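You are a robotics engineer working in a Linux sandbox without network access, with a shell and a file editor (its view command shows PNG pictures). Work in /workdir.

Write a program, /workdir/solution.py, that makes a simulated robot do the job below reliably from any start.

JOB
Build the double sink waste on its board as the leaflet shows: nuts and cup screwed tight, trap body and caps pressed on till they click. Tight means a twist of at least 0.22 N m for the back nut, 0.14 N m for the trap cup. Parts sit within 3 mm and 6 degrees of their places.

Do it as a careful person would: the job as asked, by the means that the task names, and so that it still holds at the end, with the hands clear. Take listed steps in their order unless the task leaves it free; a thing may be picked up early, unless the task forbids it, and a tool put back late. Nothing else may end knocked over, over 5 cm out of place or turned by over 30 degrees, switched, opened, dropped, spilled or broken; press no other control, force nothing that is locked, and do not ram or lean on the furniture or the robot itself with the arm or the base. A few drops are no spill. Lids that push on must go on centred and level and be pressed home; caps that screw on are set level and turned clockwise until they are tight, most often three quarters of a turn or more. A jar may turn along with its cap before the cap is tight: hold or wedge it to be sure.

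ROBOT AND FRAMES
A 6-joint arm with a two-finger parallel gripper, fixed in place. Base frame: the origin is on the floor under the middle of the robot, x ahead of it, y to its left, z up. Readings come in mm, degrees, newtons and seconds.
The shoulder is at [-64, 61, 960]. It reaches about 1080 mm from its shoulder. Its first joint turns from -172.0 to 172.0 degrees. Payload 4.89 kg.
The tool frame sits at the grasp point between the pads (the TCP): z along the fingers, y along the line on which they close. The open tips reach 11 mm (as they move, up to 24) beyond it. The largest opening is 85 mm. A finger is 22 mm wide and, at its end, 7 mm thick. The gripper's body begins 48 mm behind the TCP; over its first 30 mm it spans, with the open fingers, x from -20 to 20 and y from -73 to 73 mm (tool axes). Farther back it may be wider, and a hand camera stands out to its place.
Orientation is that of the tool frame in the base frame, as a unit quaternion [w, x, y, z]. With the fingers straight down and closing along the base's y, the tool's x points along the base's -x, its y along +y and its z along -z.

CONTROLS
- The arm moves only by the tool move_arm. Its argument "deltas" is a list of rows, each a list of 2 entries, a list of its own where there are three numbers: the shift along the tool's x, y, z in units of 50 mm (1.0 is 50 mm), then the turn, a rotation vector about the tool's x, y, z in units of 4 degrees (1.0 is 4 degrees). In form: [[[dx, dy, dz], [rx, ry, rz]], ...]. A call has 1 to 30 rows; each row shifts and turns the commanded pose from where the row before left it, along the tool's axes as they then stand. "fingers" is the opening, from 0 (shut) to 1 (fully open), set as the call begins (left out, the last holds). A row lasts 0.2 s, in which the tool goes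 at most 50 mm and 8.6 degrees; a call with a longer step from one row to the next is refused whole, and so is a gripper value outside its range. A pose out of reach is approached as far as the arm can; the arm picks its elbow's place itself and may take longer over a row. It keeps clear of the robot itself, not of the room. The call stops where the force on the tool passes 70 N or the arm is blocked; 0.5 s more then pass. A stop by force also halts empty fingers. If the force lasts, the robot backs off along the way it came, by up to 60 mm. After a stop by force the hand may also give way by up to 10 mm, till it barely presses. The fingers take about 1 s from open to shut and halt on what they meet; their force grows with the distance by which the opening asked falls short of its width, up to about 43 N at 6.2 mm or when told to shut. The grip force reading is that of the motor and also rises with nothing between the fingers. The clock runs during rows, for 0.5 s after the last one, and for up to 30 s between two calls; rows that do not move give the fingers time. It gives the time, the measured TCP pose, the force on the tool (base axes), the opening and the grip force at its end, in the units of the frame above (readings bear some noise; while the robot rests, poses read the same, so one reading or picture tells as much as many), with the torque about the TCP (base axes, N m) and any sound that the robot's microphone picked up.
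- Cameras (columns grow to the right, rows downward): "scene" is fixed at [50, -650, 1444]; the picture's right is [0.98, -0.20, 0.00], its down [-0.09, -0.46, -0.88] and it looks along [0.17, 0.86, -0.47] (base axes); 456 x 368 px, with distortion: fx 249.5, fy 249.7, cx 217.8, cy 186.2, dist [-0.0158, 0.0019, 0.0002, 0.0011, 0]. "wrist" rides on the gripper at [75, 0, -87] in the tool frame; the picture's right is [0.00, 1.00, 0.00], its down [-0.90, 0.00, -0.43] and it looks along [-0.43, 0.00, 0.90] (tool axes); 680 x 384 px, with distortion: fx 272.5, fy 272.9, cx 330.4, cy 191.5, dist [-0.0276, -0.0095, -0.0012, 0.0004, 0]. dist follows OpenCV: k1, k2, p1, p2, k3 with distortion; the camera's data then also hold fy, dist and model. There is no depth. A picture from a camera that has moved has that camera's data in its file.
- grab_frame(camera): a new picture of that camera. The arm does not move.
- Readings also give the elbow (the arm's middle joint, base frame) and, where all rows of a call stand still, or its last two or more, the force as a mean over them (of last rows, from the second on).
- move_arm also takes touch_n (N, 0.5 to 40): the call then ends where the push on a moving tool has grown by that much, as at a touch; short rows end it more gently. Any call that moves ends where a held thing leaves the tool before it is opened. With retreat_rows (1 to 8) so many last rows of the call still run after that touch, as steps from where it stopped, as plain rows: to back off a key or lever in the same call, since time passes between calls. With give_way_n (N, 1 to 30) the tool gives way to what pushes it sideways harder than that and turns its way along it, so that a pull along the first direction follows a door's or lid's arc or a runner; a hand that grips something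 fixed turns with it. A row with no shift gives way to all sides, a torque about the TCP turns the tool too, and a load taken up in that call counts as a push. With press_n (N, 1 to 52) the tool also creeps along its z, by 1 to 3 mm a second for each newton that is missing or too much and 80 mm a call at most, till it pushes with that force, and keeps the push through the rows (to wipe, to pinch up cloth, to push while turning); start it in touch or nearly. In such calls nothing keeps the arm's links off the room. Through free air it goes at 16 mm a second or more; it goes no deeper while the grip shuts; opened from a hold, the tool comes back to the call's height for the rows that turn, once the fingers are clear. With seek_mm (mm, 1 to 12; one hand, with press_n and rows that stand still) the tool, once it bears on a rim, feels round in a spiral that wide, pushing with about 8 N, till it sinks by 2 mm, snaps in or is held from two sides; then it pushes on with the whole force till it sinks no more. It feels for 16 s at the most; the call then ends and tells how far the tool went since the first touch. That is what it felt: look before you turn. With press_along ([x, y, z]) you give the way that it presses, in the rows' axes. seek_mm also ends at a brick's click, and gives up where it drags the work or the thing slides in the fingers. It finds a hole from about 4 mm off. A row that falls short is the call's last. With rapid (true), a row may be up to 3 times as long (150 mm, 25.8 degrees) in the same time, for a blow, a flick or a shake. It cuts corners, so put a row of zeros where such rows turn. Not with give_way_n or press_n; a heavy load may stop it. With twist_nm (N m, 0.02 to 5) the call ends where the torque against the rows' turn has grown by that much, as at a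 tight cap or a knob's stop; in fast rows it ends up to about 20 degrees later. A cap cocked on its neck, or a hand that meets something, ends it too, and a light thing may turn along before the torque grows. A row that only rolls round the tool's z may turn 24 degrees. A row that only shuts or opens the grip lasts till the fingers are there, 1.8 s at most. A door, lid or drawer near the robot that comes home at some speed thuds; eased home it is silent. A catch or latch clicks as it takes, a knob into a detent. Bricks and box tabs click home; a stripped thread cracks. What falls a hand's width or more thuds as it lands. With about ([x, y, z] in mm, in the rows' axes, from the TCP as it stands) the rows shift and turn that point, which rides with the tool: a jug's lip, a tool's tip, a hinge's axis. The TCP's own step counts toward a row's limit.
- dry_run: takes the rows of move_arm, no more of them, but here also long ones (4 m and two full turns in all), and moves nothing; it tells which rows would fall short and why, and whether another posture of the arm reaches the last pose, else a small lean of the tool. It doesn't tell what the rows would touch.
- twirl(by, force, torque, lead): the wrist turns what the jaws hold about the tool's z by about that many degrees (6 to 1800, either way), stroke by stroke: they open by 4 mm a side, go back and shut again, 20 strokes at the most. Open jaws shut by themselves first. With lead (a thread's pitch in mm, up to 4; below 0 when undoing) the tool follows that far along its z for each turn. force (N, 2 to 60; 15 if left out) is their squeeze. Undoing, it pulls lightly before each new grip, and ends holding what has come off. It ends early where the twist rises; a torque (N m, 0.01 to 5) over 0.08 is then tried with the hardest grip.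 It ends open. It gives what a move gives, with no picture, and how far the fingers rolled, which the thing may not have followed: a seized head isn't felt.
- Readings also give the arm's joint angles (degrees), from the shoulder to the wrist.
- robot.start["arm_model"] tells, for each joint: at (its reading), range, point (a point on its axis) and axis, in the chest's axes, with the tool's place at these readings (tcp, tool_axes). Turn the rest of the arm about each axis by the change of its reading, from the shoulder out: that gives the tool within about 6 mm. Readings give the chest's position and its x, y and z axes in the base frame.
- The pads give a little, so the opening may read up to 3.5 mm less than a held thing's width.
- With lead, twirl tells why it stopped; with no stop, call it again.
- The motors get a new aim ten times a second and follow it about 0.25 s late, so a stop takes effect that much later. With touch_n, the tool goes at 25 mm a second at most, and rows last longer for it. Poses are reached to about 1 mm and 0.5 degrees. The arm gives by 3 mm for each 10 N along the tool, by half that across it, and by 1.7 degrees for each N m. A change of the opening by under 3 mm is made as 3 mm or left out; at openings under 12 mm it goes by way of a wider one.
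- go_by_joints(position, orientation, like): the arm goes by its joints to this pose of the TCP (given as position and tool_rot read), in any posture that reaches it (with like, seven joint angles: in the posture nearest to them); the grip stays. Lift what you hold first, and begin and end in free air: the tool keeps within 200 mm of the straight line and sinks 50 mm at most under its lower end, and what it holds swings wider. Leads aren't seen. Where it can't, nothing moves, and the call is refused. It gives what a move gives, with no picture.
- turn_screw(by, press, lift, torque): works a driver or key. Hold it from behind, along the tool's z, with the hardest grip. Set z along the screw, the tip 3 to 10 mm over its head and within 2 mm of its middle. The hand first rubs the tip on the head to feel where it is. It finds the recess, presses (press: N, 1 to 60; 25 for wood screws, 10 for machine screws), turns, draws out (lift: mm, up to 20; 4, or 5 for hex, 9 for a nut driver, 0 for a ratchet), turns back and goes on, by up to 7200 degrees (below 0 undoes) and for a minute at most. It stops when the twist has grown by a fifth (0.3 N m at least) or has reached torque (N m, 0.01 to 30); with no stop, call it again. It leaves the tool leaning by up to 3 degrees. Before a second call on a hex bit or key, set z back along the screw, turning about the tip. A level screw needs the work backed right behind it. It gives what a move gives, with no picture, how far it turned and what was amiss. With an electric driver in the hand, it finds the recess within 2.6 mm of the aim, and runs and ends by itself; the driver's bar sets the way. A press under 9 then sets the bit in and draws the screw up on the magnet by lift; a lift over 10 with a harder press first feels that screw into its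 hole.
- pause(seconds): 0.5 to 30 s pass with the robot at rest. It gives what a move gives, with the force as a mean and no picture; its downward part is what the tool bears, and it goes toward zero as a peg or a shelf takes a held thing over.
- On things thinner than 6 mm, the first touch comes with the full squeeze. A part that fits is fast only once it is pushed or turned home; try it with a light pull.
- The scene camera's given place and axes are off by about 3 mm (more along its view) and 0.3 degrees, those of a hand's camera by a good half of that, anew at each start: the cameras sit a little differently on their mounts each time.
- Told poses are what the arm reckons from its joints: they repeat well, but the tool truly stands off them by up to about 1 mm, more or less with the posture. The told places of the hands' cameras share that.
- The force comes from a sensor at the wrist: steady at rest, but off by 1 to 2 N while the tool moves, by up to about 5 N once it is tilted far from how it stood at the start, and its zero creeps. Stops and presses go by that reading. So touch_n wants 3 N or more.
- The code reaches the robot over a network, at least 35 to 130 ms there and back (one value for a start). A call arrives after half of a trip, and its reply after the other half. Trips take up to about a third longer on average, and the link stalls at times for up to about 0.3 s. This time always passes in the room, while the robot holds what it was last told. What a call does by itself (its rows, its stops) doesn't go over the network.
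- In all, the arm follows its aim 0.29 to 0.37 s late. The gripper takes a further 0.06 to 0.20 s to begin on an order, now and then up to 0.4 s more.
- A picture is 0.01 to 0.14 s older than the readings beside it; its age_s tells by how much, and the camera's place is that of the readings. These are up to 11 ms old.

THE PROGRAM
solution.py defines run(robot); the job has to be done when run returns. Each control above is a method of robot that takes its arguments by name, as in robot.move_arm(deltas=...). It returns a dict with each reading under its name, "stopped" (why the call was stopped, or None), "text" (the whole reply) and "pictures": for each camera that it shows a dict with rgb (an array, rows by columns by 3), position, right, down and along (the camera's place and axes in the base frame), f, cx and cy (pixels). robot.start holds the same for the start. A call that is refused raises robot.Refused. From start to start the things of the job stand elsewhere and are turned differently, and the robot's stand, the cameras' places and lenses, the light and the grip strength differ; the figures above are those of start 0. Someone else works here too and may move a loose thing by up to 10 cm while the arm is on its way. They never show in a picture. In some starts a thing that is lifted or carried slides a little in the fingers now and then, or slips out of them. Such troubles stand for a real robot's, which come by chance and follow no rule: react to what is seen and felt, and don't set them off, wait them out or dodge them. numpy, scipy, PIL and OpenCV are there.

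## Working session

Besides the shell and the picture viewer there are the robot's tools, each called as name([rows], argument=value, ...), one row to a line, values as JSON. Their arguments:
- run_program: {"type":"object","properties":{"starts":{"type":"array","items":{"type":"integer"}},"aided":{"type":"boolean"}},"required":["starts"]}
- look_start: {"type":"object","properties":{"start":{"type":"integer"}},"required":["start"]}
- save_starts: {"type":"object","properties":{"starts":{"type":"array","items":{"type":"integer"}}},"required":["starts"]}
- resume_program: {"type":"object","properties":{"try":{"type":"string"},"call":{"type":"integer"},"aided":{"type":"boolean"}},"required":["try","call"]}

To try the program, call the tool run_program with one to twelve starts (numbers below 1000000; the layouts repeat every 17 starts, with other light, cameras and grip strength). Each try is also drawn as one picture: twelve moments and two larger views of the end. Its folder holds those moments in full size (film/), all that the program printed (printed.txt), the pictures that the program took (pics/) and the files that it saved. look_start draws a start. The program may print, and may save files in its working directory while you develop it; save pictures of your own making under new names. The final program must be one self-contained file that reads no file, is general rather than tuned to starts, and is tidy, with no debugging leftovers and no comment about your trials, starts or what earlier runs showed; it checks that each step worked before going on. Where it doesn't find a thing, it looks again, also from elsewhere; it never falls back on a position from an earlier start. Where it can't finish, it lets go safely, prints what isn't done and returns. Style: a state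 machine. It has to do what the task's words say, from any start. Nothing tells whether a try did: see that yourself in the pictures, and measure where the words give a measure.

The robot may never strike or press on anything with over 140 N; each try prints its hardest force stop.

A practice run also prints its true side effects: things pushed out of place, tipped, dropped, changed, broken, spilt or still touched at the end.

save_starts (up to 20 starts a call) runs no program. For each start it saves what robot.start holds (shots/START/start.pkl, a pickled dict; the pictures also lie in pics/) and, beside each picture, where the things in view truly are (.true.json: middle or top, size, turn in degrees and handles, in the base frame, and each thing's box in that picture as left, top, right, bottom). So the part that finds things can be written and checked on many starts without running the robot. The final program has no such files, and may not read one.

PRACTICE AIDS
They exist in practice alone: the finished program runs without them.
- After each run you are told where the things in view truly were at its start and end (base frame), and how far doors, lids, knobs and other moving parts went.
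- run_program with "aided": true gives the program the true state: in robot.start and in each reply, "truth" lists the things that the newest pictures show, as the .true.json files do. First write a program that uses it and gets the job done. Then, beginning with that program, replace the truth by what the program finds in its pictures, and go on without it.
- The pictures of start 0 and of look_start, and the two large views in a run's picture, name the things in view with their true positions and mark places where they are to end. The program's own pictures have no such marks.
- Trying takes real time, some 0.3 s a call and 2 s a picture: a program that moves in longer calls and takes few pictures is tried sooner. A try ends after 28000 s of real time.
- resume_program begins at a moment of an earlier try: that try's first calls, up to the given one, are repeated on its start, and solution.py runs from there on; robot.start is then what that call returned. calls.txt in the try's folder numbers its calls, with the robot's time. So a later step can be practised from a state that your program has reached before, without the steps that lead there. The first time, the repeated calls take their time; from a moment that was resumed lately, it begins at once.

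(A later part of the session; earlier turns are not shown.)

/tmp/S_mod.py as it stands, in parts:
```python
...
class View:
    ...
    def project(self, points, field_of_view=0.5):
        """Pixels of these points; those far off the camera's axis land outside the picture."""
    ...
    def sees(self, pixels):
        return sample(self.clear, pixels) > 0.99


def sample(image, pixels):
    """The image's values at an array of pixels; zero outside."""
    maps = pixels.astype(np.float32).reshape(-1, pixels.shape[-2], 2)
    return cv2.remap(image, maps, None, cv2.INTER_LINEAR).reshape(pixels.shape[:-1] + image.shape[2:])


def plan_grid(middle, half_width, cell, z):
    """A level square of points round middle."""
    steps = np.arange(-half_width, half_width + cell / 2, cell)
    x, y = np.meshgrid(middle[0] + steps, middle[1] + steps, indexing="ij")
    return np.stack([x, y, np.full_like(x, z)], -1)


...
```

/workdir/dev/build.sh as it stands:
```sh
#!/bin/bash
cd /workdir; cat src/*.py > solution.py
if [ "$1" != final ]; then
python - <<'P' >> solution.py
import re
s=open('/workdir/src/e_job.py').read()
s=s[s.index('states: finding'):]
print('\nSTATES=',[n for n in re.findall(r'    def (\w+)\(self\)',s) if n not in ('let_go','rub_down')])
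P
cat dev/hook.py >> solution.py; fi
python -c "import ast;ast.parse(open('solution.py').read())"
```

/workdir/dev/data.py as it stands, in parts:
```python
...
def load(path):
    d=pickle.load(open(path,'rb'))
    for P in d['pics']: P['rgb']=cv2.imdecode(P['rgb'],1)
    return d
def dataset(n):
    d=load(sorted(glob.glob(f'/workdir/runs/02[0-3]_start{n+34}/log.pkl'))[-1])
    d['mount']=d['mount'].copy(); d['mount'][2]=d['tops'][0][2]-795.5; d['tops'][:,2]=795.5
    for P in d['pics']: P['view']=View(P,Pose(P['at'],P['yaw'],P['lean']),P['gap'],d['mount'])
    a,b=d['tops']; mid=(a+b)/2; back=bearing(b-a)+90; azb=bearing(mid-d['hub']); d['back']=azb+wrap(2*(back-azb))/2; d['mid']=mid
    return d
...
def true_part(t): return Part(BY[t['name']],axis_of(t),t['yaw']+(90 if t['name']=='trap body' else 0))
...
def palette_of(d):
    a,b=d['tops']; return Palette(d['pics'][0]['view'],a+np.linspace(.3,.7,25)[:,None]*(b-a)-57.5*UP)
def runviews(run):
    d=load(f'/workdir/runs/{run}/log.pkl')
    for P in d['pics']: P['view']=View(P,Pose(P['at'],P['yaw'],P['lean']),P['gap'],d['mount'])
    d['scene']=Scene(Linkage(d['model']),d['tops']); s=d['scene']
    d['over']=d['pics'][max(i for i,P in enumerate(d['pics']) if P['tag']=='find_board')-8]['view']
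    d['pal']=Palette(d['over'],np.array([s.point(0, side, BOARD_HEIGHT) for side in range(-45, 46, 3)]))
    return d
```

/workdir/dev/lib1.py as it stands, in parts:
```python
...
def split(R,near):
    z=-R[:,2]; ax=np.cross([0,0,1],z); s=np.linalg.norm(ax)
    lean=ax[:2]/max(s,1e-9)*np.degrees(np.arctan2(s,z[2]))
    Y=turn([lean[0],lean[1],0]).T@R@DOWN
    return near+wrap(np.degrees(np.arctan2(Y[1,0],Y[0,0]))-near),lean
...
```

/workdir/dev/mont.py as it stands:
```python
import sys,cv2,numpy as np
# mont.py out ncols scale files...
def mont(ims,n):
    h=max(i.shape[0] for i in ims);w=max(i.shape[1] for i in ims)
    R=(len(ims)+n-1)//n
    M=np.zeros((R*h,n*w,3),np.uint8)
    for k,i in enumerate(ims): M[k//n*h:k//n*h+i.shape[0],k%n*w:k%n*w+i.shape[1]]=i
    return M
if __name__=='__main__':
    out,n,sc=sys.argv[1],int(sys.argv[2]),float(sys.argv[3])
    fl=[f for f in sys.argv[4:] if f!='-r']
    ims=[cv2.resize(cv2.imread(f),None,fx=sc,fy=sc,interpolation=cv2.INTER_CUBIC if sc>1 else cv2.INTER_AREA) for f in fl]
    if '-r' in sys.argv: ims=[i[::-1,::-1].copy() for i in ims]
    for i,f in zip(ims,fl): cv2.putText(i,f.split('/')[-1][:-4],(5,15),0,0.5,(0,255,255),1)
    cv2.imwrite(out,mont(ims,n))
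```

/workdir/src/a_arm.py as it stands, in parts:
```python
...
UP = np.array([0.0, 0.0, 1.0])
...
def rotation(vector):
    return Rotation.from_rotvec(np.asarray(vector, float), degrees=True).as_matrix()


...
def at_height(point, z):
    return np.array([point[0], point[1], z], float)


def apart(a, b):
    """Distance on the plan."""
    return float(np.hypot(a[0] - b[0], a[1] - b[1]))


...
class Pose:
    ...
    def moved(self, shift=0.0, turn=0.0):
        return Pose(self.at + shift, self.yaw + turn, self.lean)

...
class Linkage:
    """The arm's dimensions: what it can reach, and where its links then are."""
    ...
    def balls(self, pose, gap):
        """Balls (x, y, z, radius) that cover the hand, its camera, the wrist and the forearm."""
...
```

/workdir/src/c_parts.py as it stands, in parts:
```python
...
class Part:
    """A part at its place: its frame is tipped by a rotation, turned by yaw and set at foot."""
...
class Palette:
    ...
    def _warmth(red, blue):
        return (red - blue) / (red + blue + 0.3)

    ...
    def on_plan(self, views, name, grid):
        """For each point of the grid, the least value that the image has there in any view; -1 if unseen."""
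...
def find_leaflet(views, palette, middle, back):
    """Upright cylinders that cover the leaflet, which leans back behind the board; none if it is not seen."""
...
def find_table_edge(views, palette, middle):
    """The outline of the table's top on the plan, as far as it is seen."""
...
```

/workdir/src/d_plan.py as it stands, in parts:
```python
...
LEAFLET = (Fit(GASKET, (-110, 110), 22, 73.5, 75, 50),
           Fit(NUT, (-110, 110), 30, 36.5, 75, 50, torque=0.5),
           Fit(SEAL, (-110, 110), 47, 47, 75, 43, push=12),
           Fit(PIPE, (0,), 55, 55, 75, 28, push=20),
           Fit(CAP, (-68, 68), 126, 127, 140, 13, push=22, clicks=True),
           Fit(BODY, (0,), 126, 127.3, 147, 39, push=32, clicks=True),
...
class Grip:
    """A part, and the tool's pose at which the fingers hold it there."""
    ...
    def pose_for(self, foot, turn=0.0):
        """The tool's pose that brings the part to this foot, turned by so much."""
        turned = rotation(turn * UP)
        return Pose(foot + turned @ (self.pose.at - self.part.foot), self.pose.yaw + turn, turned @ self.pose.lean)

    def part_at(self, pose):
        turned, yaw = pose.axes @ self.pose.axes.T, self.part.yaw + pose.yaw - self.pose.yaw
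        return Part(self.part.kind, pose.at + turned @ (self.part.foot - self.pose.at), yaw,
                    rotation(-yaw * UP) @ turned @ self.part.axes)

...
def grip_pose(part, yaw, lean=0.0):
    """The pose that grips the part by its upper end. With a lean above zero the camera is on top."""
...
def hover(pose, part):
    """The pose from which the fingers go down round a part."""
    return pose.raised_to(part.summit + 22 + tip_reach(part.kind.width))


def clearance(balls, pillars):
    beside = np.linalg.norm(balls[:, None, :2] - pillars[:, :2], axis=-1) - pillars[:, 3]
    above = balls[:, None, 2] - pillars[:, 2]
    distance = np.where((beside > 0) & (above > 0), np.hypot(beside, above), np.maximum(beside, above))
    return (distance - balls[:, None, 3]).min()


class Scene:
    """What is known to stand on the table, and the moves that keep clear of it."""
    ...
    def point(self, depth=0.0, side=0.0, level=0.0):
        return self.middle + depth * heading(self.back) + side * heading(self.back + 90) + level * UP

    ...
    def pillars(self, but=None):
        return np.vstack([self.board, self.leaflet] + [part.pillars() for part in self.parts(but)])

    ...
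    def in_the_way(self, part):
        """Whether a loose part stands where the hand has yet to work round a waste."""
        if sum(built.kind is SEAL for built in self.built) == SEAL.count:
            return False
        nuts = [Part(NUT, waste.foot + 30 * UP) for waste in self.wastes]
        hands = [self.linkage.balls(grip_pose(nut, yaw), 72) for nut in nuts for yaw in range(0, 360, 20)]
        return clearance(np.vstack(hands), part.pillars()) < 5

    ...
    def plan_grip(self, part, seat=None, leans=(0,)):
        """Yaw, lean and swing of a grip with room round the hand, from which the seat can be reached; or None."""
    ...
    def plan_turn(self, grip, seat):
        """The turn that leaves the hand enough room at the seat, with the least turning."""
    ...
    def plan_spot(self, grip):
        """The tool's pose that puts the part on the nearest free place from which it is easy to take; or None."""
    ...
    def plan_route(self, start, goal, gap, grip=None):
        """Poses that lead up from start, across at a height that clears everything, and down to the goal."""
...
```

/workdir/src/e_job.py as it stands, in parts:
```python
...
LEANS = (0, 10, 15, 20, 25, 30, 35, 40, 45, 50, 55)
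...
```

```bash
cd /workdir; export OMP_NUM_THREADS=1 OPENBLAS_NUM_THREADS=1
cat > /tmp/pl.py <<'E'
import sys,time; sys.path.insert(0,'/workdir/dev')
from data import *
for n in range(int(sys.argv[1]),17,2):
    d=dataset(n); st=pickle.load(open(f'/workdir/shots/{n}/start.pkl','rb')); K=Linkage(st); t0=time.time()
    tops=d['tops'].copy(); tops[:,2]=795; S=Scene(K,tops)
    V=[P['view'] for P in d['pics'] if P['tag'] in('survey','over')]; pal=palette_of(d)
    S.leaflet=find_leaflet(V,pal,S.middle,S.back)
    S.edge=find_table_edge(V,pal,S.middle)
    S.loose=[true_part(t) for t in d['things'] if t['name']!='leaflet']; s=''
    rel=lambda p:((p-S.middle)@rotation(S.back*UP))[:2].round()
    for p in list(S.loose):
        g=S.plan_grip(p); w=S.in_the_way(p)
        if g is None or w:
            g=S.plan_grip(p,leans=LEANS)
            s+=f'\n    {p.kind.name} way={w} {g and (round(g[0]),g[1])}'
            if g:
                G=Grip(p,grip_pose(p,*g[:2])); s+=' room %.0f'%clearance(K.balls(G.pose,p.kind.width+13),S.pillars(p)); S.loose.remove(p); t1=time.time(); sp=S.plan_spot(G)
                if sp is None: s+=' NO SPOT'; continue
                R=S.plan_route(hover(G.pose,p),sp.moved(92*UP),p.kind.width,G); q=G.part_at(sp)
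                s+=' from %s to %s z %.0f n%d %.1fs'%(rel(p.foot),rel(q.foot),R[0].at[2],len(R),time.time()-t1); S.loose.append(Part(p.kind,at_height(q.foot,S.table),q.yaw))
    s+='\n   '
    for f in LEAFLET:
        for side in f.sides:
            seat=S.seat(f,side); p=min([p for p in S.loose if p.kind is f.kind],key=lambda p:apart(p.foot,K.hub))
            g=S.plan_grip(p,seat)
            if g is None: s+=' NOGRIP '+p.kind.name; continue
            G=Grip(p,grip_pose(p,*g[:2])); room=clearance(K.balls(G.pose,p.kind.width+13),S.pillars(p)); S.loose.remove(p); tn=S.plan_turn(G,seat)
            R=S.plan_route(hover(G.pose,p),G.pose_for(at_height(seat.foot,720+f.entry+20),tn),p.kind.width,G)
            s+=' %s r%.0f +%.0f%s'%(p.kind.name.split()[-1][:3],room,R[0].at[2]-R[-1].at[2],'d' if len(R)>5 else '')
            S.built.append(seat)
    print(n,'%.0fs'%(time.time()-t0),s,flush=True)
E
(python /tmp/pl.py 0 > /tmp/pl0.txt 2>&1; python /tmp/sv.py 0 > /tmp/sv0.txt 2>&1) & (sleep 1; python /tmp/pl.py 1 > /tmp/pl1.txt 2>&1;  python /tmp/sv.py 1 > /tmp/sv1.txt 2>&1) ; wait; cat /tmp/pl0.txt /tmp/pl1.txt /tmp/sv0.txt /tmp/sv1.txt
```

```text
0 6s 
    trap body way=False (-132, 10) room 68 from [ 88. 248.] to [ -0. 240.] z 894 n5 0.1s
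    gas r26 +0 gas r31 +0 nut r59 +0 nut r32 +0 rin r56 +0 rin r54 +0 pip r71 +0 cap r51 +0 cap r21 +0 bod r52 +0 tub r24 +0 cup r29 +0
2 5s 
    trap body way=False (-132, 10) room 91 from [ 81. 342.] to [ 30. 300.] z 894 n5 0.1s
    gas r74 +0 gas r56 +0 nut r47 +0 nut r28 +0 rin r29 +0 rin r45 +0 pip r65 +0 cap r25 +0 cap r49 +0 bod r92 +0 tub r48 +0 cup r153 +0
4 6s 
    gas r49 +0 gas r65 +0 nut r36 +0 nut r25 +0 rin r40 +0 rin r99 +0 pip r67 +0 cap r31 +0 cap r21 +0 bod r69 +0 tub r24 +0 cup r27 +0
6 11s 
    twin pipe way=True (94, 0) room 20 from [-5. 65.] to [-90. 330.] z 910 n5 3.2s
    back nut way=False (-134, 10) room 67 from [172. 333.] to [ 300. -315.] z 929 n6 1.4s
    gas r26 +0 gas r49 +0 nut r32 +0 nut r24 +0d rin r28 +0 rin r67 +0 pip r60 +0 cap r32 +0 cap r22 +0 bod r128 +0 tub r10 +0 cup r31 +0
8 7s 
    trap body way=False (-131, 10) room 93 from [ 26. 361.] to [-30. 315.] z 894 n5 0.2s
    gas r70 +0 gas r37 +0 nut r34 +0 nut r28 +0 rin r43 +0 rin r29 +0 pip r69 +0 cap r31 +0 cap r32 +0 bod r114 +0 tub r43 +0 cup r129 +0
10 6s 
    gasket way=False (-125, 30) room 50 from [  7. 382.] to [-150. -135.] z 841 n5 0.1s
    back nut way=False (-131, 10) room 43 from [ 11. 248.] to [ 210. -285.] z 897 n5 0.2s
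    trap body way=False (-135, 45) room 27 from [172. 283.] to [ 120. -330.] z 907 n5 0.2s
    gas r49 +0 gas r42 +0 nut r59 +0 nut r17 +29 rin r33 +0 rin r75 +0 pip r65 +0 cap r28 +0 cap r56 +0 bod r40 +0 tub r106 +0 cup r48 +0
12 5s 
    seal ring way=False (-124, 25) room 16 from [118. 186.] to [-90. 225.] z 838 n5 0.1s
    back nut way=False (204, 30) room 25 from [ 33. 306.] to [ 150. -285.] z 852 n5 0.2s
    trap body way=False (-125, 10) room 83 from [-89. 338.] to [  45. -330.] z 894 n5 0.2s
    gas r62 +0 gas r28 +0 nut r29 +0 nut r36 +4 rin r48 +0 rin r26 +0 pip r65 +0 cap r21 +0 cap r50 +0 bod r49 +0 tub r50 +0 cup r117 +0
14 6s 
    gas r61 +0 gas r54 +0 nut r27 +0 nut r27 +0 rin r69 +0 rin r127 +0 pip r65 +0 cap r92 +0 cap r26 +0 bod r85 +0 tub r27 +0 cup r25 +0
16 6s 
    back nut way=False (-135, 20) room 72 from [117. 337.] to [-45. 330.] z 838 n5 0.1s
    gas r67 +0 gas r37 +0 nut r27 +0 nut r31 +0 rin r29 +0 rin r37 +0 pip r74 +0 cap r37 +0 cap r2 +0 bod r54 +0 tub r90 +0 cup r27 +0
1 6s 
    trap body way=False (-135, 25) room 66 from [121. 302.] to [-120.   -0.] z 895 n5 0.1s
    gas r28 +0 gas r47 +0 nut r26 +0 nut r27 +0 rin r27 +0 rin r80 +0 pip r73 +0 cap r15 +0 cap r52 +0 bod r52 +0 tub r31 +0 cup r98 +0
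3 6s 
    trap body way=False (-145, 10) room 36 from [155. 269.] to [ 90. 270.] z 894 n5 0.1s
    gas r27 +0 gas r38 +0 nut r52 +0 nut r64 +0 rin r26 +0 rin r27 +0 pip r74 +0 cap r43 +0 cap r34 +0 bod r84 +0 tub r67 +0 cup r33 +0
5 9s 
    gas r63 +0 gas r31 +0 nut r34 +0 nut r25 +10 rin r73 +0 rin r76 +0 pip r69 +0 cap r29 +0 cap r35 +0 bod r56 +0 tub r46 +0 cup r36 +0
7 6s 
    seal ring way=False (-124, 10) room 65 from [-110.  376.] to [-150.  330.] z 837 n5 0.1s
    trap body way=False (-134, 30) room 81 from [ 77. 323.] to [ 105. -210.] z 908 n5 0.3s
    gas r37 +0 gas r72 +0 nut r80 +0 nut r32 +0 rin r86 +0 rin r138 +0 pip r73 +0 cap r34 +0 cap r48 +0 bod r59 +0 tub r75 +0 cup r121 +0
9 6s 
    trap body way=True (-33, 0) room 33 from [-39. 201.] to [-42. 233.] z 892 n5 0.1s
    gas r33 +0 gas r75 +0 nut r43 +0 nut r50 +0 rin r42 +0 rin r73 +0 pip r71 +0 cap r49 +0 cap r30 +0 bod r46 +0 tub r83 +0 cup r46 +0
11 5s 
    trap body way=False (-142, 40) room 54 from [181. 329.] to [-15. 300.] z 894 n5 0.1s
    gas r44 +0 gas r31 +0 nut r47 +0 nut r30 +0 rin r98 +0 rin r88 +0 pip r69 +0 cap r20 +0 cap r61 +0 bod r102 +0 tub r190 +0 cup r42 +0
13 8s 
    twin pipe way=True (6, 0) room 44 from [ 74. 105.] to [-105. -225.] z 910 n5 1.8s
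    back nut way=False (-132, 10) room 96 from [ 83. 331.] to [ 45. 285.] z 837 n5 0.0s
    gas r29 +0 gas r41 +0 nut r57 +0 nut r65 +0 rin r28 +0 rin r22 +0 pip r82 +0 cap r74 +0 cap r38 +0 bod r76 +0 tub r121 +0 cup r22 +0
15 7s 
    trap body way=False (195, 10) room 28 from [165. 243.] to [105. 225.] z 894 n5 0.1s
    gas r40 +0 gas r32 +0 nut r35 +0 nut r26 +10 rin r48 +0 rin r90 +0 pip r69 +0 cap r64 +0 cap r59 +0 bod r52 +0 tub r131 +0 cup r66 +0
0 17s pipe 0.75 [xcup0.49]
2 18s pipe 0.80 [xcup0.53]
4 16s pipe 0.75 [xcup0.55]
6 15s pipe 0.84 [xcup0.62] [xcup0.50]
8 18s pipe 0.79
10 19s pipe 0.74 body 0.70 [xcup0.56] [xcup0.52]
12 17s pipe 0.71 [xcup0.54]
14 24s pipe 0.79
16 19s pipe 0.81 [xcup0.53] [xcap0.43]
032_start51 27s [xcup0.51]
032_start54 21s 
032_start56 22s pipe 0.79 body 0.67
033_start52 18s pipe 0.79 [xbody0.47]
033_start59 22s [xcap0.49]
033_start61 18s pipe 0.73 body 0.70 [xcup0.54] [xcup0.51]
033_start65 21s [xbody0.42]
033_start67 18s 
034_start57 20s body 0.66 [xcup0.55] [xcup0.52]
034_start63 19s pipe 0.75 [xcup0.51]
035_start58 18s pipe 0.83 body 0.74 [xcup0.55] ring 0.83
035_start64 18s pipe 0.84 [xbody0.47] [xcup0.50]
035_start67 19s [xcup0.54]
035_start69 18s [xcup0.56]
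1 16s pipe 0.79
3 20s pipe 0.77
5 15s pipe 0.80
7 16s pipe 0.80 body 0.74 [xcup0.54]
9 17s pipe 0.83 [xcap0.43] [xcap0.43]
11 18s pipe 0.73 trap body!!3
13 17s pipe 0.84 [xbody0.41] [xcup0.53] [xcup0.53]
15 19s pipe 0.79 body 0.69
032_start52 19s pipe 0.79 [xbody0.47]
032_start55 20s 
032_start57 18s body 0.66 [xcup0.55] [xcup0.53]
033_start60 23s pipe 0.76
033_start62 17s pipe 0.70
033_start64 16s pipe 0.85 [xbody0.51] [xcup0.52] [xcup0.51]
033_start66 17s pipe 0.78 body 0.66
034_start55 19s 
034_start58 17s pipe 0.83 body 0.74 [xcup0.57] seal ring!!4
035_start52 16s pipe 0.78 [xbody0.48]
035_start63 19s pipe 0.76 [xcup0.53]
035_start66 18s pipe 0.79 body 0.69
035_start68 20s [xcup0.60] [xgask0.47]
```

```bash
cd /workdir; dev/build.sh; tail -3 solution.py
```

```text
    except Exception: tr(traceback.format_exc()); print(traceback.format_exc())
    pickle.dump(dict(pics=LOG,mount=J.mount,tops=J.scene and np.array([w.foot+75*UP for w in J.scene.wastes]),model={k:robot.start[k] for k in('arm_model','chest position')}),open('log.pkl','wb'))
    print('calls',NCALL[0],'time',J.arm._o['time_s'],'cpu',round(_time.process_time()))
```

run_program(starts=[70,71,72,73,74,75,76,77], aided=false)

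```text
start 70: the program ran to its end; ended at 876 s after 424 calls; force stops 0; side effects: none; picture: runs/039_start70/film.png
truly, at the start (base frame, mm): twin pipe middle [769.0, 387.0, 766.0], turned -85.0 degrees; gasket middle [553.0, 630.0, 724.0], turned -88.0 degrees; seal ring middle [569.0, 547.0, 724.0], turned -173.0 degrees; gasket middle [553.0, -62.0, 724.0], turned -94.0 degrees; seal ring middle [572.0, 93.0, 724.0], turned -67.0 degrees; dip tube middle [786.0, -50.0, 743.0], turned 33.0 degrees; back nut middle [512.0, 464.0, 727.0], turned 163.0 degrees; blanking cap middle [560.0, 312.0, 729.0], turned 20.0 degrees; back nut middle [531.0, 211.0, 727.0], turned -86.0 degrees; blanking cap middle [533.0, 385.0, 729.0], turned -99.0 degrees; trap body middle [754.0, 635.0, 754.0], turned -121.0 degrees; trap cup middle [669.0, -79.0, 744.0], turned -149.0 degrees
truly, at the end (base frame, mm): twin pipe middle [660.0, 300.0, 821.0], turned -90.0 degrees; gasket middle [660.0, 410.0, 746.0], turned -93.0 degrees; seal ring middle [660.0, 410.0, 771.0], turned -171.0 degrees; gasket middle [659.0, 190.0, 746.0], turned -105.0 degrees; seal ring middle [660.0, 190.0, 771.0], turned -68.0 degrees; back nut middle [660.0, 410.0, 757.0], turned 152.0 degrees; blanking cap middle [660.0, 232.0, 855.0], turned 20.0 degrees; back nut middle [660.0, 190.0, 757.0], turned -96.0 degrees; blanking cap middle [660.0, 368.0, 855.0], turned -100.0 degrees; trap body middle [674.0, 300.0, 880.0], turned -91.0 degrees; trap cup middle [660.0, 300.0, 927.0], turned -150.0 degrees; leaflet middle [924.0, 213.0, 853.0], turned -89.0 degrees
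pick: the seal ring is not where it was
calls 424 time 875.5 cpu 63

start 71: the program ran to its end; ended at 823 s after 390 calls; force stops 0; side effects: none; picture: runs/039_start71/film.png
truly, at the start (base frame, mm): twin pipe middle [824.0, 246.0, 766.0], turned -85.0 degrees; gasket middle [588.0, 139.0, 724.0], turned -56.0 degrees; seal ring middle [722.0, 561.0, 724.0], turned 53.0 degrees; gasket middle [805.0, -23.0, 724.0], turned -10.0 degrees; seal ring middle [566.0, 43.0, 724.0], turned -22.0 degrees; dip tube middle [558.0, -56.0, 743.0], turned 33.0 degrees; back nut middle [612.0, 459.0, 727.0], turned -168.0 degrees; blanking cap middle [549.0, 292.0, 729.0], turned 142.0 degrees; back nut middle [790.0, -123.0, 727.0], turned -131.0 degrees; blanking cap middle [605.0, 217.0, 729.0], turned -21.0 degrees; trap body middle [854.0, 478.0, 754.0], turned 54.0 degrees; trap cup middle [666.0, -40.0, 744.0], turned 108.0 degrees
truly, at the end (base frame, mm): twin pipe middle [710.0, 200.0, 821.0], turned -90.0 degrees; gasket middle [710.0, 90.0, 746.0], turned -48.0 degrees; gasket middle [710.0, 310.0, 746.0], turned 0.0 degrees; seal ring middle [710.0, 90.0, 771.0], turned -22.0 degrees; back nut middle [710.0, 90.0, 757.0], turned -176.0 degrees; blanking cap middle [710.0, 132.0, 855.0], turned 142.0 degrees; back nut middle [710.0, 310.0, 757.0], turned -141.0 degrees; blanking cap middle [710.0, 268.0, 855.0], turned -21.0 degrees; trap body middle [725.0, 200.0, 880.0], turned -91.0 degrees; trap cup middle [710.0, 200.0, 927.0], turned 108.0 degrees; leaflet middle [984.0, 200.0, 853.0], turned -90.0 degrees
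calls 390 time 822.8 cpu 61

start 72: the program ran to its end; ended at 789 s after 382 calls; force stops 0; side effects: none; picture: runs/039_start72/film.png
truly, at the start (base frame, mm): twin pipe middle [821.0, 256.0, 766.0], turned -90.0 degrees; gasket middle [599.0, 540.0, 724.0], turned -9.0 degrees; seal ring middle [578.0, 245.0, 724.0], turned -29.0 degrees; gasket middle [601.0, 386.0, 724.0], turned 9.0 degrees; seal ring middle [708.0, -73.0, 724.0], turned -69.0 degrees; dip tube middle [800.0, 86.0, 743.0], turned -114.0 degrees; back nut middle [680.0, 606.0, 727.0], turned -90.0 degrees; blanking cap middle [610.0, 148.0, 729.0], turned -60.0 degrees; back nut middle [814.0, -27.0, 727.0], turned -15.0 degrees; blanking cap middle [703.0, 450.0, 729.0], turned -169.0 degrees; trap body middle [786.0, 511.0, 754.0], turned 51.0 degrees; trap cup middle [918.0, -11.0, 744.0], turned 18.0 degrees
truly, at the end (base frame, mm): twin pipe middle [710.0, 250.0, 821.0], turned -90.0 degrees; seal ring middle [710.0, 360.0, 771.0], turned -68.0 degrees; back nut middle [710.0, 360.0, 757.0], turned -102.0 degrees; blanking cap middle [710.0, 182.0, 855.0], turned -61.0 degrees; back nut middle [710.0, 140.0, 757.0], turned -27.0 degrees; blanking cap middle [710.0, 318.0, 855.0], turned -167.0 degrees; trap body middle [724.0, 250.0, 880.0], turned -91.0 degrees; trap cup middle [710.0, 250.0, 927.0], turned 18.0 degrees; leaflet middle [976.0, 285.0, 853.0], turned -91.0 degrees
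calls 382 time 788.6 cpu 54

start 73: the program ran to its end; ended at 755 s after 379 calls; force stops 0; side effects: none; picture: runs/039_start73/film.png
truly, at the start (base frame, mm): twin pipe middle [724.0, 231.0, 766.0], turned -95.0 degrees; gasket middle [478.0, 422.0, 724.0], turned 94.0 degrees; seal ring middle [512.0, 531.0, 724.0], turned -135.0 degrees; gasket middle [645.0, -105.0, 724.0], turned -113.0 degrees; seal ring middle [471.0, 88.0, 724.0], turned 163.0 degrees; dip tube middle [490.0, 233.0, 743.0], turned 124.0 degrees; back nut middle [602.0, 537.0, 727.0], turned 73.0 degrees; blanking cap middle [446.0, 313.0, 729.0], turned -31.0 degrees; back nut middle [826.0, -60.0, 727.0], turned -135.0 degrees; blanking cap middle [691.0, 25.0, 729.0], turned -9.0 degrees; trap body middle [771.0, 553.0, 754.0], turned -97.0 degrees; trap cup middle [616.0, 7.0, 744.0], turned -133.0 degrees
truly, at the end (base frame, mm): twin pipe middle [610.0, 250.0, 821.0], turned -90.0 degrees; gasket middle [610.0, 140.0, 746.0], turned 106.0 degrees; gasket middle [610.0, 360.0, 746.0], turned -111.0 degrees; seal ring middle [610.0, 140.0, 771.0], turned 172.0 degrees; back nut middle [610.0, 140.0, 757.0], turned 61.0 degrees; blanking cap middle [610.0, 182.0, 855.0], turned -32.0 degrees; back nut middle [610.0, 360.0, 757.0], turned -145.0 degrees; blanking cap middle [610.0, 318.0, 855.0], turned -9.0 degrees; trap body middle [625.0, 250.0, 880.0], turned -90.0 degrees; trap cup middle [610.0, 250.0, 927.0], turned -134.0 degrees; leaflet middle [884.0, 250.0, 853.0], turned -90.0 degrees
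calls 379 time 754.9 cpu 61

start 74: the program ran to its end; ended at 848 s after 413 calls; force stops 0; side effects: none; picture: runs/039_start74/film.png
truly, at the start (base frame, mm): twin pipe middle [605.0, 365.0, 766.0], turned 4.0 degrees; gasket middle [722.0, 536.0, 724.0], turned -109.0 degrees; seal ring middle [448.0, 457.0, 724.0], turned 126.0 degrees; gasket middle [782.0, -51.0, 724.0], turned -37.0 degrees; seal ring middle [507.0, 286.0, 724.0], turned -176.0 degrees; dip tube middle [830.0, 32.0, 743.0], turned -124.0 degrees; back nut middle [782.0, 633.0, 727.0], turned 31.0 degrees; blanking cap middle [505.0, 170.0, 729.0], turned -30.0 degrees; back nut middle [557.0, 86.0, 727.0], turned 178.0 degrees; blanking cap middle [719.0, 185.0, 729.0], turned -27.0 degrees; trap body middle [595.0, 679.0, 754.0], turned 41.0 degrees; trap cup middle [681.0, 65.0, 744.0], turned -126.0 degrees
truly, at the end (base frame, mm): twin pipe middle [610.0, 300.0, 821.0], turned -90.0 degrees; gasket middle [610.0, 410.0, 746.0], turned -112.0 degrees; seal ring middle [611.0, 410.0, 771.0], turned 126.0 degrees; gasket middle [610.0, 190.0, 746.0], turned -33.0 degrees; back nut middle [610.0, 410.0, 757.0], turned 67.0 degrees; blanking cap middle [609.0, 231.0, 856.0], turned -30.0 degrees; back nut middle [610.0, 190.0, 757.0], turned 167.0 degrees; blanking cap middle [610.0, 368.0, 855.0], turned -7.0 degrees; trap body middle [625.0, 300.0, 880.0], turned -90.0 degrees; trap cup middle [610.0, 300.0, 927.0], turned -127.0 degrees; leaflet middle [876.0, 293.0, 853.0], turned -89.0 degrees
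calls 413 time 848.5 cpu 67

start 75: the program ran to its end; ended at 929 s after 443 calls; force stops 0; side effects: none; picture: runs/039_start75/film.png
truly, at the start (base frame, mm): twin pipe middle [865.0, 415.0, 766.0], turned -89.0 degrees; gasket middle [601.0, 541.0, 724.0], turned 38.0 degrees; seal ring middle [650.0, 725.0, 724.0], turned -164.0 degrees; gasket middle [692.0, 100.0, 724.0], turned 2.0 degrees; seal ring middle [581.0, 189.0, 724.0], turned -62.0 degrees; dip tube middle [877.0, -1.0, 743.0], turned 108.0 degrees; back nut middle [700.0, 586.0, 727.0], turned 155.0 degrees; blanking cap middle [630.0, 323.0, 729.0], turned -21.0 degrees; back nut middle [637.0, -20.0, 727.0], turned 132.0 degrees; blanking cap middle [634.0, 401.0, 729.0], turned 18.0 degrees; trap body middle [822.0, 671.0, 754.0], turned 94.0 degrees; trap cup middle [762.0, 9.0, 744.0], turned -97.0 degrees
truly, at the end (base frame, mm): twin pipe middle [760.0, 350.0, 821.0], turned -90.0 degrees; seal ring middle [761.0, 460.0, 771.0], turned -164.0 degrees; gasket middle [760.0, 240.0, 746.0], turned -7.0 degrees; back nut middle [760.0, 460.0, 757.0], turned 147.0 degrees; blanking cap middle [759.0, 283.0, 856.0], turned -21.0 degrees; back nut middle [760.0, 240.0, 757.0], turned 122.0 degrees; blanking cap middle [760.0, 418.0, 855.0], turned 27.0 degrees; trap body middle [774.0, 351.0, 880.0], turned -88.0 degrees; trap cup middle [760.0, 350.0, 927.0], turned -97.0 degrees; leaflet middle [1034.0, 350.0, 853.0], turned -90.0 degrees
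put_on: the part slipped out of the fingers
calls 443 time 928.5 cpu 70

start 76: the program ran to its end; ended at 804 s after 395 calls; force stops 0; side effects: none; picture: runs/039_start76/film.png
truly, at the start (base frame, mm): twin pipe middle [828.0, 265.0, 766.0], turned -83.0 degrees; gasket middle [578.0, 360.0, 724.0], turned -150.0 degrees; seal ring middle [623.0, 512.0, 724.0], turned 21.0 degrees; gasket middle [776.0, -63.0, 724.0], turned 60.0 degrees; seal ring middle [593.0, 201.0, 724.0], turned 158.0 degrees; dip tube middle [750.0, 64.0, 743.0], turned -121.0 degrees; back nut middle [749.0, 522.0, 727.0], turned 105.0 degrees; blanking cap middle [527.0, 156.0, 729.0], turned 71.0 degrees; back nut middle [829.0, 37.0, 727.0], turned -18.0 degrees; blanking cap middle [581.0, 100.0, 729.0], turned -35.0 degrees; trap body middle [724.0, 653.0, 754.0], turned 127.0 degrees; trap cup middle [572.0, -10.0, 744.0], turned -113.0 degrees
truly, at the end (base frame, mm): twin pipe middle [710.0, 300.0, 821.0], turned -90.0 degrees; gasket middle [709.0, 410.0, 746.0], turned 51.0 degrees; back nut middle [710.0, 410.0, 757.0], turned 94.0 degrees; blanking cap middle [710.0, 232.0, 855.0], turned 71.0 degrees; back nut middle [710.0, 190.0, 757.0], turned -27.0 degrees; blanking cap middle [710.0, 368.0, 855.0], turned -36.0 degrees; trap body middle [724.0, 300.0, 880.0], turned -90.0 degrees; trap cup middle [710.0, 300.0, 927.0], turned -113.0 degrees; leaflet middle [984.0, 300.0, 853.0], turned -90.0 degrees
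calls 395 time 803.7 cpu 62

start 77: the program ran to its end; ended at 1077 s after 556 calls; force stops 0; side effects: none; picture: runs/039_start77/film.png
truly, at the start (base frame, mm): twin pipe middle [587.0, -568.0, 766.0], turned -138.0 degrees; gasket middle [719.0, -189.0, 724.0], turned -47.0 degrees; seal ring middle [443.0, -388.0, 724.0], turned -149.0 degrees; gasket middle [294.0, -503.0, 724.0], turned 144.0 degrees; seal ring middle [238.0, -766.0, 724.0], turned 20.0 degrees; dip tube middle [237.0, -593.0, 743.0], turned -168.0 degrees; back nut middle [771.0, -402.0, 727.0], turned 36.0 degrees; blanking cap middle [388.0, -474.0, 729.0], turned -30.0 degrees; back nut middle [140.0, -718.0, 727.0], turned -28.0 degrees; blanking cap middle [568.0, -245.0, 729.0], turned 48.0 degrees; trap body middle [621.0, -346.0, 754.0], turned -158.0 degrees; trap cup middle [402.0, -740.0, 744.0], turned 135.0 degrees
truly, at the end (base frame, mm): twin pipe middle [587.0, -568.0, 766.0], turned -138.0 degrees; gasket middle [580.0, -424.0, 746.0], turned -35.0 degrees; seal ring middle [443.0, -388.0, 724.0], turned -149.0 degrees; seal ring middle [238.0, -766.0, 724.0], turned 20.0 degrees; dip tube middle [237.0, -593.0, 743.0], turned -168.0 degrees; back nut middle [424.0, -580.0, 757.0], turned 25.0 degrees; blanking cap middle [388.0, -474.0, 729.0], turned -30.0 degrees; back nut middle [140.0, -718.0, 727.0], turned -28.0 degrees; trap cup middle [402.0, -740.0, 744.0], turned 135.0 degrees; leaflet middle [645.0, -737.0, 853.0], turned -134.0 degrees
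choose: the back nut is not to be found
not done: back nut
not done: seal ring
not done: seal ring
not done: twin pipe
not done: blanking cap
not done: blanking cap
not done: trap body
not done: dip tube
not done: trap cup
calls 556 time 1077.4 cpu 232
```

```bash
cd /workdir; grep -n "==\|!!\|ANY\|cand\|fit " runs/039_start77/trace.txt | cut -c1-200 | head -90
```

```text
1:== find_board  
30:== survey  
50:   fit twin pipe [ 586.9 -567.4  719.8] yaw 42.2 share 0.91
56:   fit trap body [ 615.4 -331.3  719.8] yaw 291.3 share 0.85
57:== choose  
58:== search  
105:   cand trap cup centre [ 714.9 -542.4  766.9] bottom 737.8 tilt 90 dir -133 yaw 317 0.33
123:   ANY None TRUE []
140:== choose  
141:== search  
202:== choose  
203:== search  
234:   cand back nut centre [ 586.2 -366.   767.3] bottom 737.8 tilt 90 dir -159 yaw 291 0.32
248:   ANY None TRUE []
265:   cand back nut centre [ 584.1 -353.6  767.3] bottom 737.8 tilt 90 dir 61 yaw 151 0.50
266:   cand back nut centre [ 596.  -102.5  749.3] bottom 719.8 tilt 90 dir -46 yaw 44 0.35
280:   ANY None TRUE []
295:   ANY None TRUE []
312:== choose  
313:== search  
329:   cand dip tube centre [1132.5 -180.9  734. ] bottom 719.8 tilt 90 dir -46 yaw 44 0.32
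330:   cand dip tube centre [ 678.7 -562.8  752. ] bottom 737.8 tilt 90 dir 46 yaw 136 0.30
344:   ANY None TRUE []
367:   ANY None TRUE []
399:   cand dip tube centre [1109.5 -389.   742.8] bottom 719.8 tilt 0 dir 0 yaw 0 0.38
400:   cand dip tube centre [ 607.4 -624.9  752. ] bottom 737.8 tilt 90 dir 38 yaw 128 0.33
401:   cand dip tube centre [1133.7 -178.5  734. ] bottom 719.8 tilt 90 dir -48 yaw 42 0.32
416:   ANY None TRUE []
437:   ANY None TRUE []
454:   cand dip tube centre [ 605.3 -629.1  742.8] bottom 719.8 tilt 0 dir 0 yaw 0 0.36
473:   ANY None TRUE []
474:== choose  
475:== pick trap body trap body centre [ 615.4 -331.3  753.8] bottom 719.8 tilt 0 dir 0 yaw 291
480:   fit trap body [ 614.7 -331.7  719.8] yaw 292.0 share 0.95
486:   fit trap body [ 615.2 -331.5  719.8] yaw 292.1 share 0.94
490:== set_aside trap body 
499:== choose trap body 
500:== pick gasket gasket centre [ 294.  -501.4  723.8] bottom 719.8 tilt 0 dir 0 yaw 0
504:   fit gasket [ 294.9 -502.7  719.8] yaw 0.0 share 1.00
510:   fit gasket [ 295.  -502.9  719.8] yaw 0.0 share 0.89
514:== put_on gasket 
522:== check gasket 
543:== choose gasket 
544:== pick gasket gasket centre [ 717.9 -187.4  723.8] bottom 719.8 tilt 0 dir 0 yaw 0
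548:   fit gasket [ 719.2 -188.4  719.8] yaw 0.0 share 0.97
554:   fit gasket [ 719.1 -188.5  719.8] yaw 0.0 share 0.81
558:== put_on gasket 
566:== check gasket 
587:== choose gasket 
588:== pick back nut back nut centre [ 770.6 -401.2  727.3] bottom 719.8 tilt 0 dir 0 yaw 0
592:   fit back nut [ 771.3 -401.1  719.8] yaw 0.0 share 1.00
598:   fit back nut [ 771.6 -401.3  719.8] yaw 0.0 share 0.95
602:== put_on back nut 
609:== screw back nut 
642:== check back nut 
650:== choose back nut 
651:!! GiveUp the back nut is not to be found
652:== finish  
```

View /workdir/runs/039_start77/film.png

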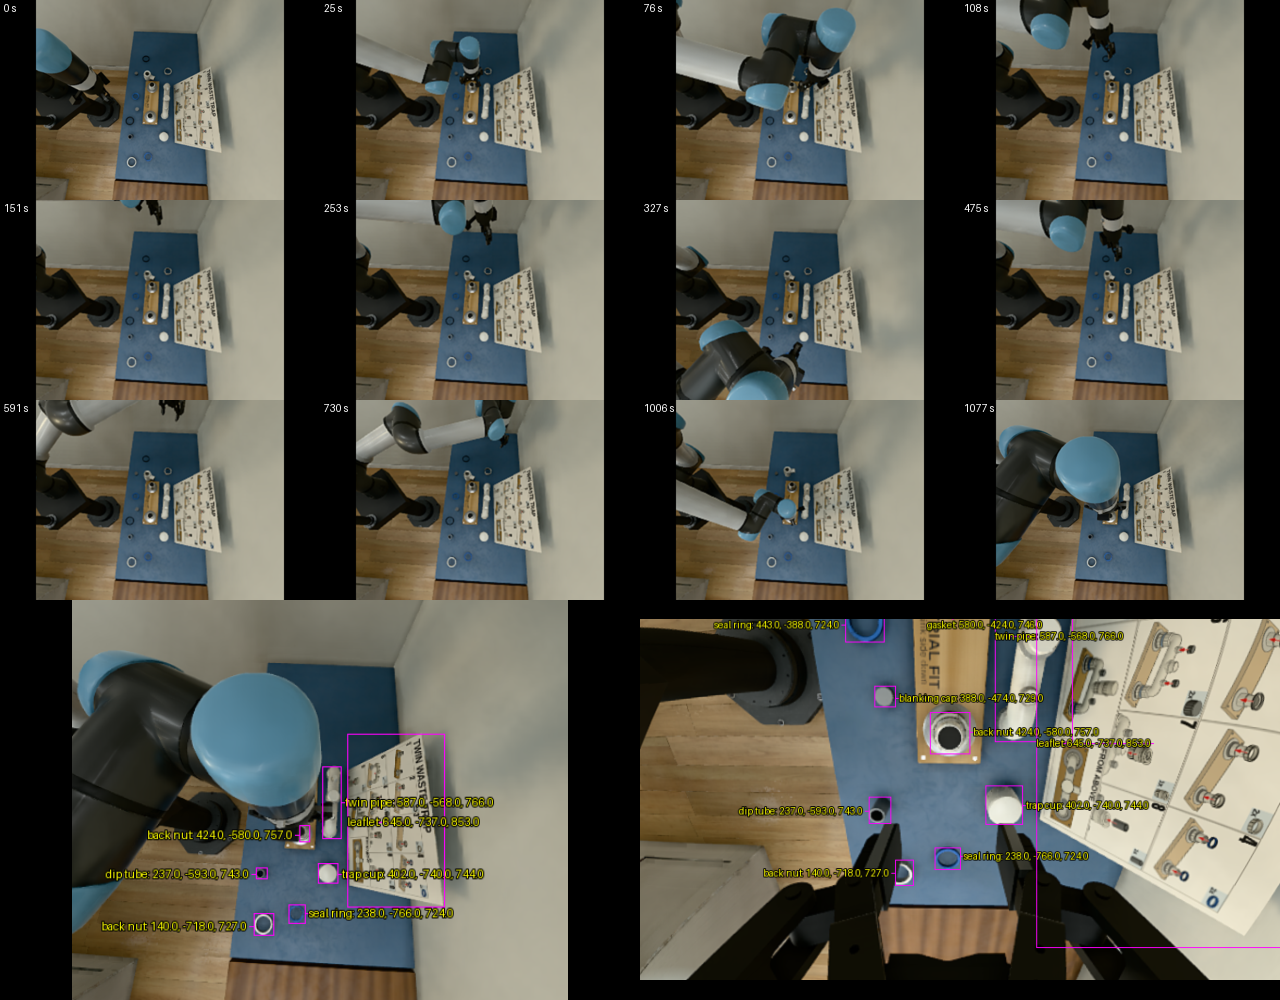

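```bash
cd /workdir; export OMP_NUM_THREADS=1 OPENBLAS_NUM_THREADS=1
cat > /tmp/t20.py <<'E'
import sys; sys.path.insert(0,'/workdir/dev')
from data import *
d=runviews('039_start77'); sc=d['scene']; pal=d['pal']
V=[P['view'] for P in d['pics'] if P['tag']=='survey'][:7]+[d['over']]
edge=find_table_edge(V,pal,sc.middle)
E=(np.c_[edge[:,0],np.zeros(len(edge))]-sc.middle)@rotation(sc.back*UP); print(E.min(0),E.max(0))
grid = plan_grid(sc.middle, 640, 8, sc.middle[2])
plan = pal.on_plan(V, "not table", grid); blk=pal.on_plan(V,"black area",grid)
bare = (plan >= 0) & (plan < 0.1) & (blk < 0.1)
op=ndimage.binary_opening(bare, np.ones((3, 3)))
im=np.hstack([(plan+1)/2,(blk+1)/2,bare,op])*255
cv2.imwrite('/tmp/e.png',cv2.resize(im.astype(np.uint8),None,fx=2,fy=2,interpolation=0))
E
python /tmp/t20.py
```

```text
[-209.31 -152.72 -719.81] [ 379.06  667.53 -719.81]
```

View /tmp/e.png

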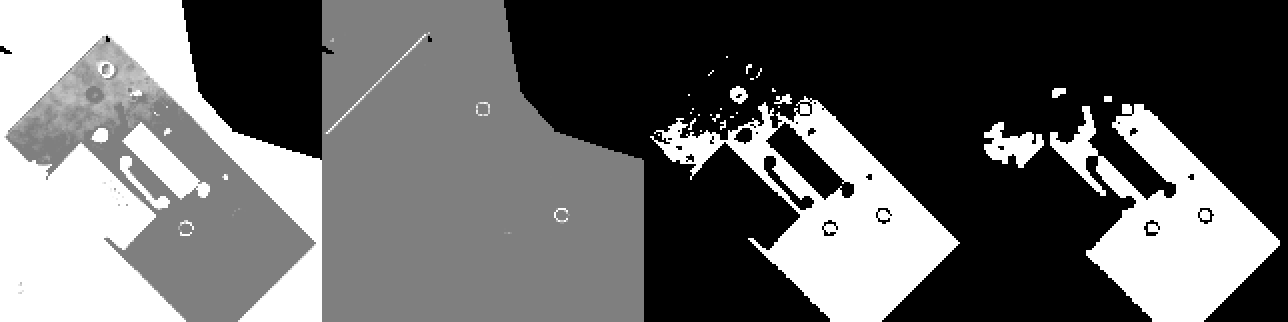

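```bash
cd /workdir; export OMP_NUM_THREADS=1 OPENBLAS_NUM_THREADS=1
cat > /tmp/t21.py <<'E'
import sys; sys.path.insert(0,'/workdir/dev')
from data import *
def warm(pal,v):
    red, green, blue = np.moveaxis(v.rgb / pal.table, 2, 0)
    return (pal._warmth(red, blue) / pal.wood).astype(np.float32)
runs=[r.split('/')[-2] for r in sorted(glob.glob('/workdir/runs/03[2-9]*/log.pkl'))]
seen=set()
for run in runs:
    n=run.split('start')[1]
    if n in seen: continue
    try: d=runviews(run)
    except Exception as e: continue
    seen.add(n)
    sc=d['scene']; pal=d['pal']
    V=[P['view'] for P in d['pics'] if P['tag']=='survey'][:7]+[d['over']]
    def region(d0,d1,s0,s1):
        g=np.array([[sc.point(a,b) for a in np.arange(d0,d1,6)] for b in np.arange(s0,s1,6)])
        lo=np.full(g.shape[:2],9.); hi=-lo
        for v in V:
            px=v.project(g); w=sample(warm(pal,v),px); s=v.sees(px)
            lo=np.where(s,np.minimum(lo,w),lo); hi=np.where(s,np.maximum(hi,w),hi)
        return lo[lo<9],hi[lo<9]
    out=[]
    for r in ((-190,360,-490,-400),(-190,360,-400,-250),(-190,60,-250,250),(-190,360,400,600)):
        lo,hi=region(*r); out.append('%.2f/%.2f (%.2f)'%(np.median(lo),np.percentile(lo,85),np.median(hi)))
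    for r in ((400,450,-600,-300),(-190,360,-600,-540),(-300,-230,-400,400)):
        lo,hi=region(*r); out.append('| %.2f'%(np.percentile(lo,5)) if len(lo) else '| -')
    print(run,pal.table,'%.2f'%pal.wood,*out,flush=True)
    if run=='039_start77': cv2.imwrite('/tmp/e.png',np.vstack([np.hstack([V[i].rgb[...,::-1] for i in (0,6)]),np.hstack([V[i].rgb[...,::-1] for i in (1,7)])]))
E
python /tmp/t21.py
```

```text
032_start51 [ 67.  88. 102.] 0.48 -0.00/0.05 (0.06) 0.00/0.06 (0.07) 0.01/0.50 (0.10) -0.09/-0.06 (-0.07) | 0.46 | 0.87 | 0.56
032_start52 [120. 150. 176.] 0.41 -0.05/-0.02 (0.02) -0.04/0.00 (0.02) -0.02/0.50 (0.09) -0.13/-0.10 (-0.11) | 0.46 | 0.93 | 0.58
032_start54 [40. 68. 83.] 0.62 0.17/0.20 (0.20) 0.14/0.20 (0.20) 0.06/0.60 (0.20) -0.07/-0.03 (-0.02) | 0.58 | 0.87 | 0.62
032_start55 [ 67.  89. 107.] 0.51 0.01/0.05 (0.06) -0.00/0.06 (0.07) 0.03/0.53 (0.11) -0.08/-0.05 (-0.05) | 0.49 | 0.92 | 0.61
032_start56 [62. 77. 89.] 0.53 0.02/0.09 (0.07) 0.01/0.09 (0.09) 0.05/0.61 (0.14) -0.12/-0.08 (-0.07) | 0.49 | 0.98 | 0.56
032_start57 [ 67.  89. 101.] 0.50 0.01/0.09 (0.06) -0.01/0.06 (0.07) 0.03/0.52 (0.15) -0.08/-0.05 (-0.05) | 0.50 | 0.93 | 0.59
033_start59 [ 78.  93. 102.] 0.50 0.01/0.04 (0.06) 0.01/0.06 (0.07) 0.04/0.49 (0.11) -0.06/-0.03 (-0.04) | 0.47 | 0.91 | 0.56
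033_start60 [ 66.  87. 103.] 0.50 0.01/0.04 (0.06) 0.02/0.05 (0.09) 0.06/0.52 (0.13) -0.06/-0.03 (-0.03) | 0.42 | 0.98 | 0.59
033_start61 [ 78.  99. 113.] 0.48 0.02/0.05 (0.06) 0.01/0.06 (0.06) 0.03/0.49 (0.09) -0.06/-0.03 (-0.03) | 0.46 | 0.87 | 0.52
033_start62 [118. 149. 177.] 0.45 -0.02/0.01 (0.04) -0.02/0.02 (0.04) 0.01/0.48 (0.10) -0.09/-0.06 (-0.06) | 0.44 | 0.89 | 0.54
033_start64 [ 68.  90. 103.] 0.54 0.04/0.10 (0.08) 0.03/0.09 (0.09) 0.06/0.53 (0.13) -0.06/-0.03 (-0.02) | 0.50 | 0.92 | 0.59
033_start65 [ 88. 112. 124.] 0.47 0.00/0.04 (0.06) 0.02/0.06 (0.08) 0.05/0.53 (0.13) -0.08/-0.04 (-0.03) | 0.48 | 0.94 | 0.60
033_start66 [62. 81. 94.] 0.58 0.02/0.06 (0.07) -0.02/0.04 (0.06) -0.02/0.51 (0.10) -0.18/-0.15 (-0.15) | 0.46 | 0.83 | 0.55
033_start67 [ 75.  99. 120.] 0.50 0.02/0.05 (0.05) 0.01/0.06 (0.06) 0.04/0.52 (0.22) -0.07/-0.03 (-0.04) | 0.50 | 0.90 | 0.59
034_start58 [ 92. 111. 136.] 0.46 -0.02/0.01 (0.02) -0.02/0.03 (0.05) -0.01/0.50 (0.08) -0.12/-0.08 (-0.09) | 0.45 | 0.95 | 0.52
034_start63 [ 79. 105. 123.] 0.50 -0.00/0.04 (0.05) -0.01/0.05 (0.05) 0.01/0.50 (0.10) -0.09/-0.06 (-0.07) | 0.48 | 0.86 | 0.59
035_start68 [48. 65. 75.] 0.63 0.06/0.09 (0.09) 0.03/0.07 (0.08) -0.00/0.54 (0.07) -0.02/0.01 (0.01) | 0.50 | 0.81 | 0.52
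035_start69 [106. 126. 144.] 0.45 -0.03/0.01 (0.02) -0.02/0.03 (0.04) -0.00/0.48 (0.09) -0.10/-0.07 (-0.08) | 0.44 | 0.85 | 0.53
039_start70 [ 74. 103. 131.] 0.48 0.07/0.11 (0.10) 0.06/0.20 (0.11) 0.05/0.54 (0.13) -0.05/-0.01 (-0.01) | 0.49 | 0.91 | 0.58
039_start71 [ 88. 110. 131.] 0.48 0.01/0.04 (0.06) 0.01/0.06 (0.07) 0.04/0.48 (0.13) -0.10/-0.06 (-0.06) | 0.45 | 0.93 | 0.53
039_start72 [ 68.  92. 115.] 0.49 0.06/0.09 (0.10) 0.05/0.10 (0.11) 0.07/0.54 (0.15) -0.10/-0.05 (-0.05) | 0.49 | 0.99 | 0.58
039_start73 [ 88. 110. 125.] 0.48 0.00/0.08 (0.05) 0.01/0.08 (0.07) 0.05/0.54 (0.13) -0.08/-0.05 (-0.06) | 0.46 | 0.92 | 0.56
039_start74 [43. 65. 84.] 0.63 0.12/0.19 (0.16) 0.08/0.14 (0.15) 0.01/0.56 (0.14) -0.07/-0.03 (-0.02) | 0.56 | 0.83 | 0.58
039_start75 [46. 68. 81.] 0.58 0.05/0.10 (0.09) 0.01/0.07 (0.07) -0.02/0.58 (0.11) -0.10/-0.06 (-0.05) | 0.50 | 0.80 | 0.59
039_start76 [ 94. 120. 138.] 0.47 -0.03/0.00 (0.02) -0.03/0.02 (0.03) -0.01/0.48 (0.08) -0.14/-0.10 (-0.12) | 0.44 | 0.97 | 0.54
039_start77 [46. 74. 90.] 0.56 0.19/0.22 (0.23) 0.18/0.22 (0.24) 0.13/0.67 (0.23) -0.02/0.02 (0.02) | 0.58 | 0.86 | 0.67[ WARN:0@45.781] global loadsave.cpp:1063 imwrite_ Unsupported depth image for selected encoder is fallbacked to CV_8U.
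```

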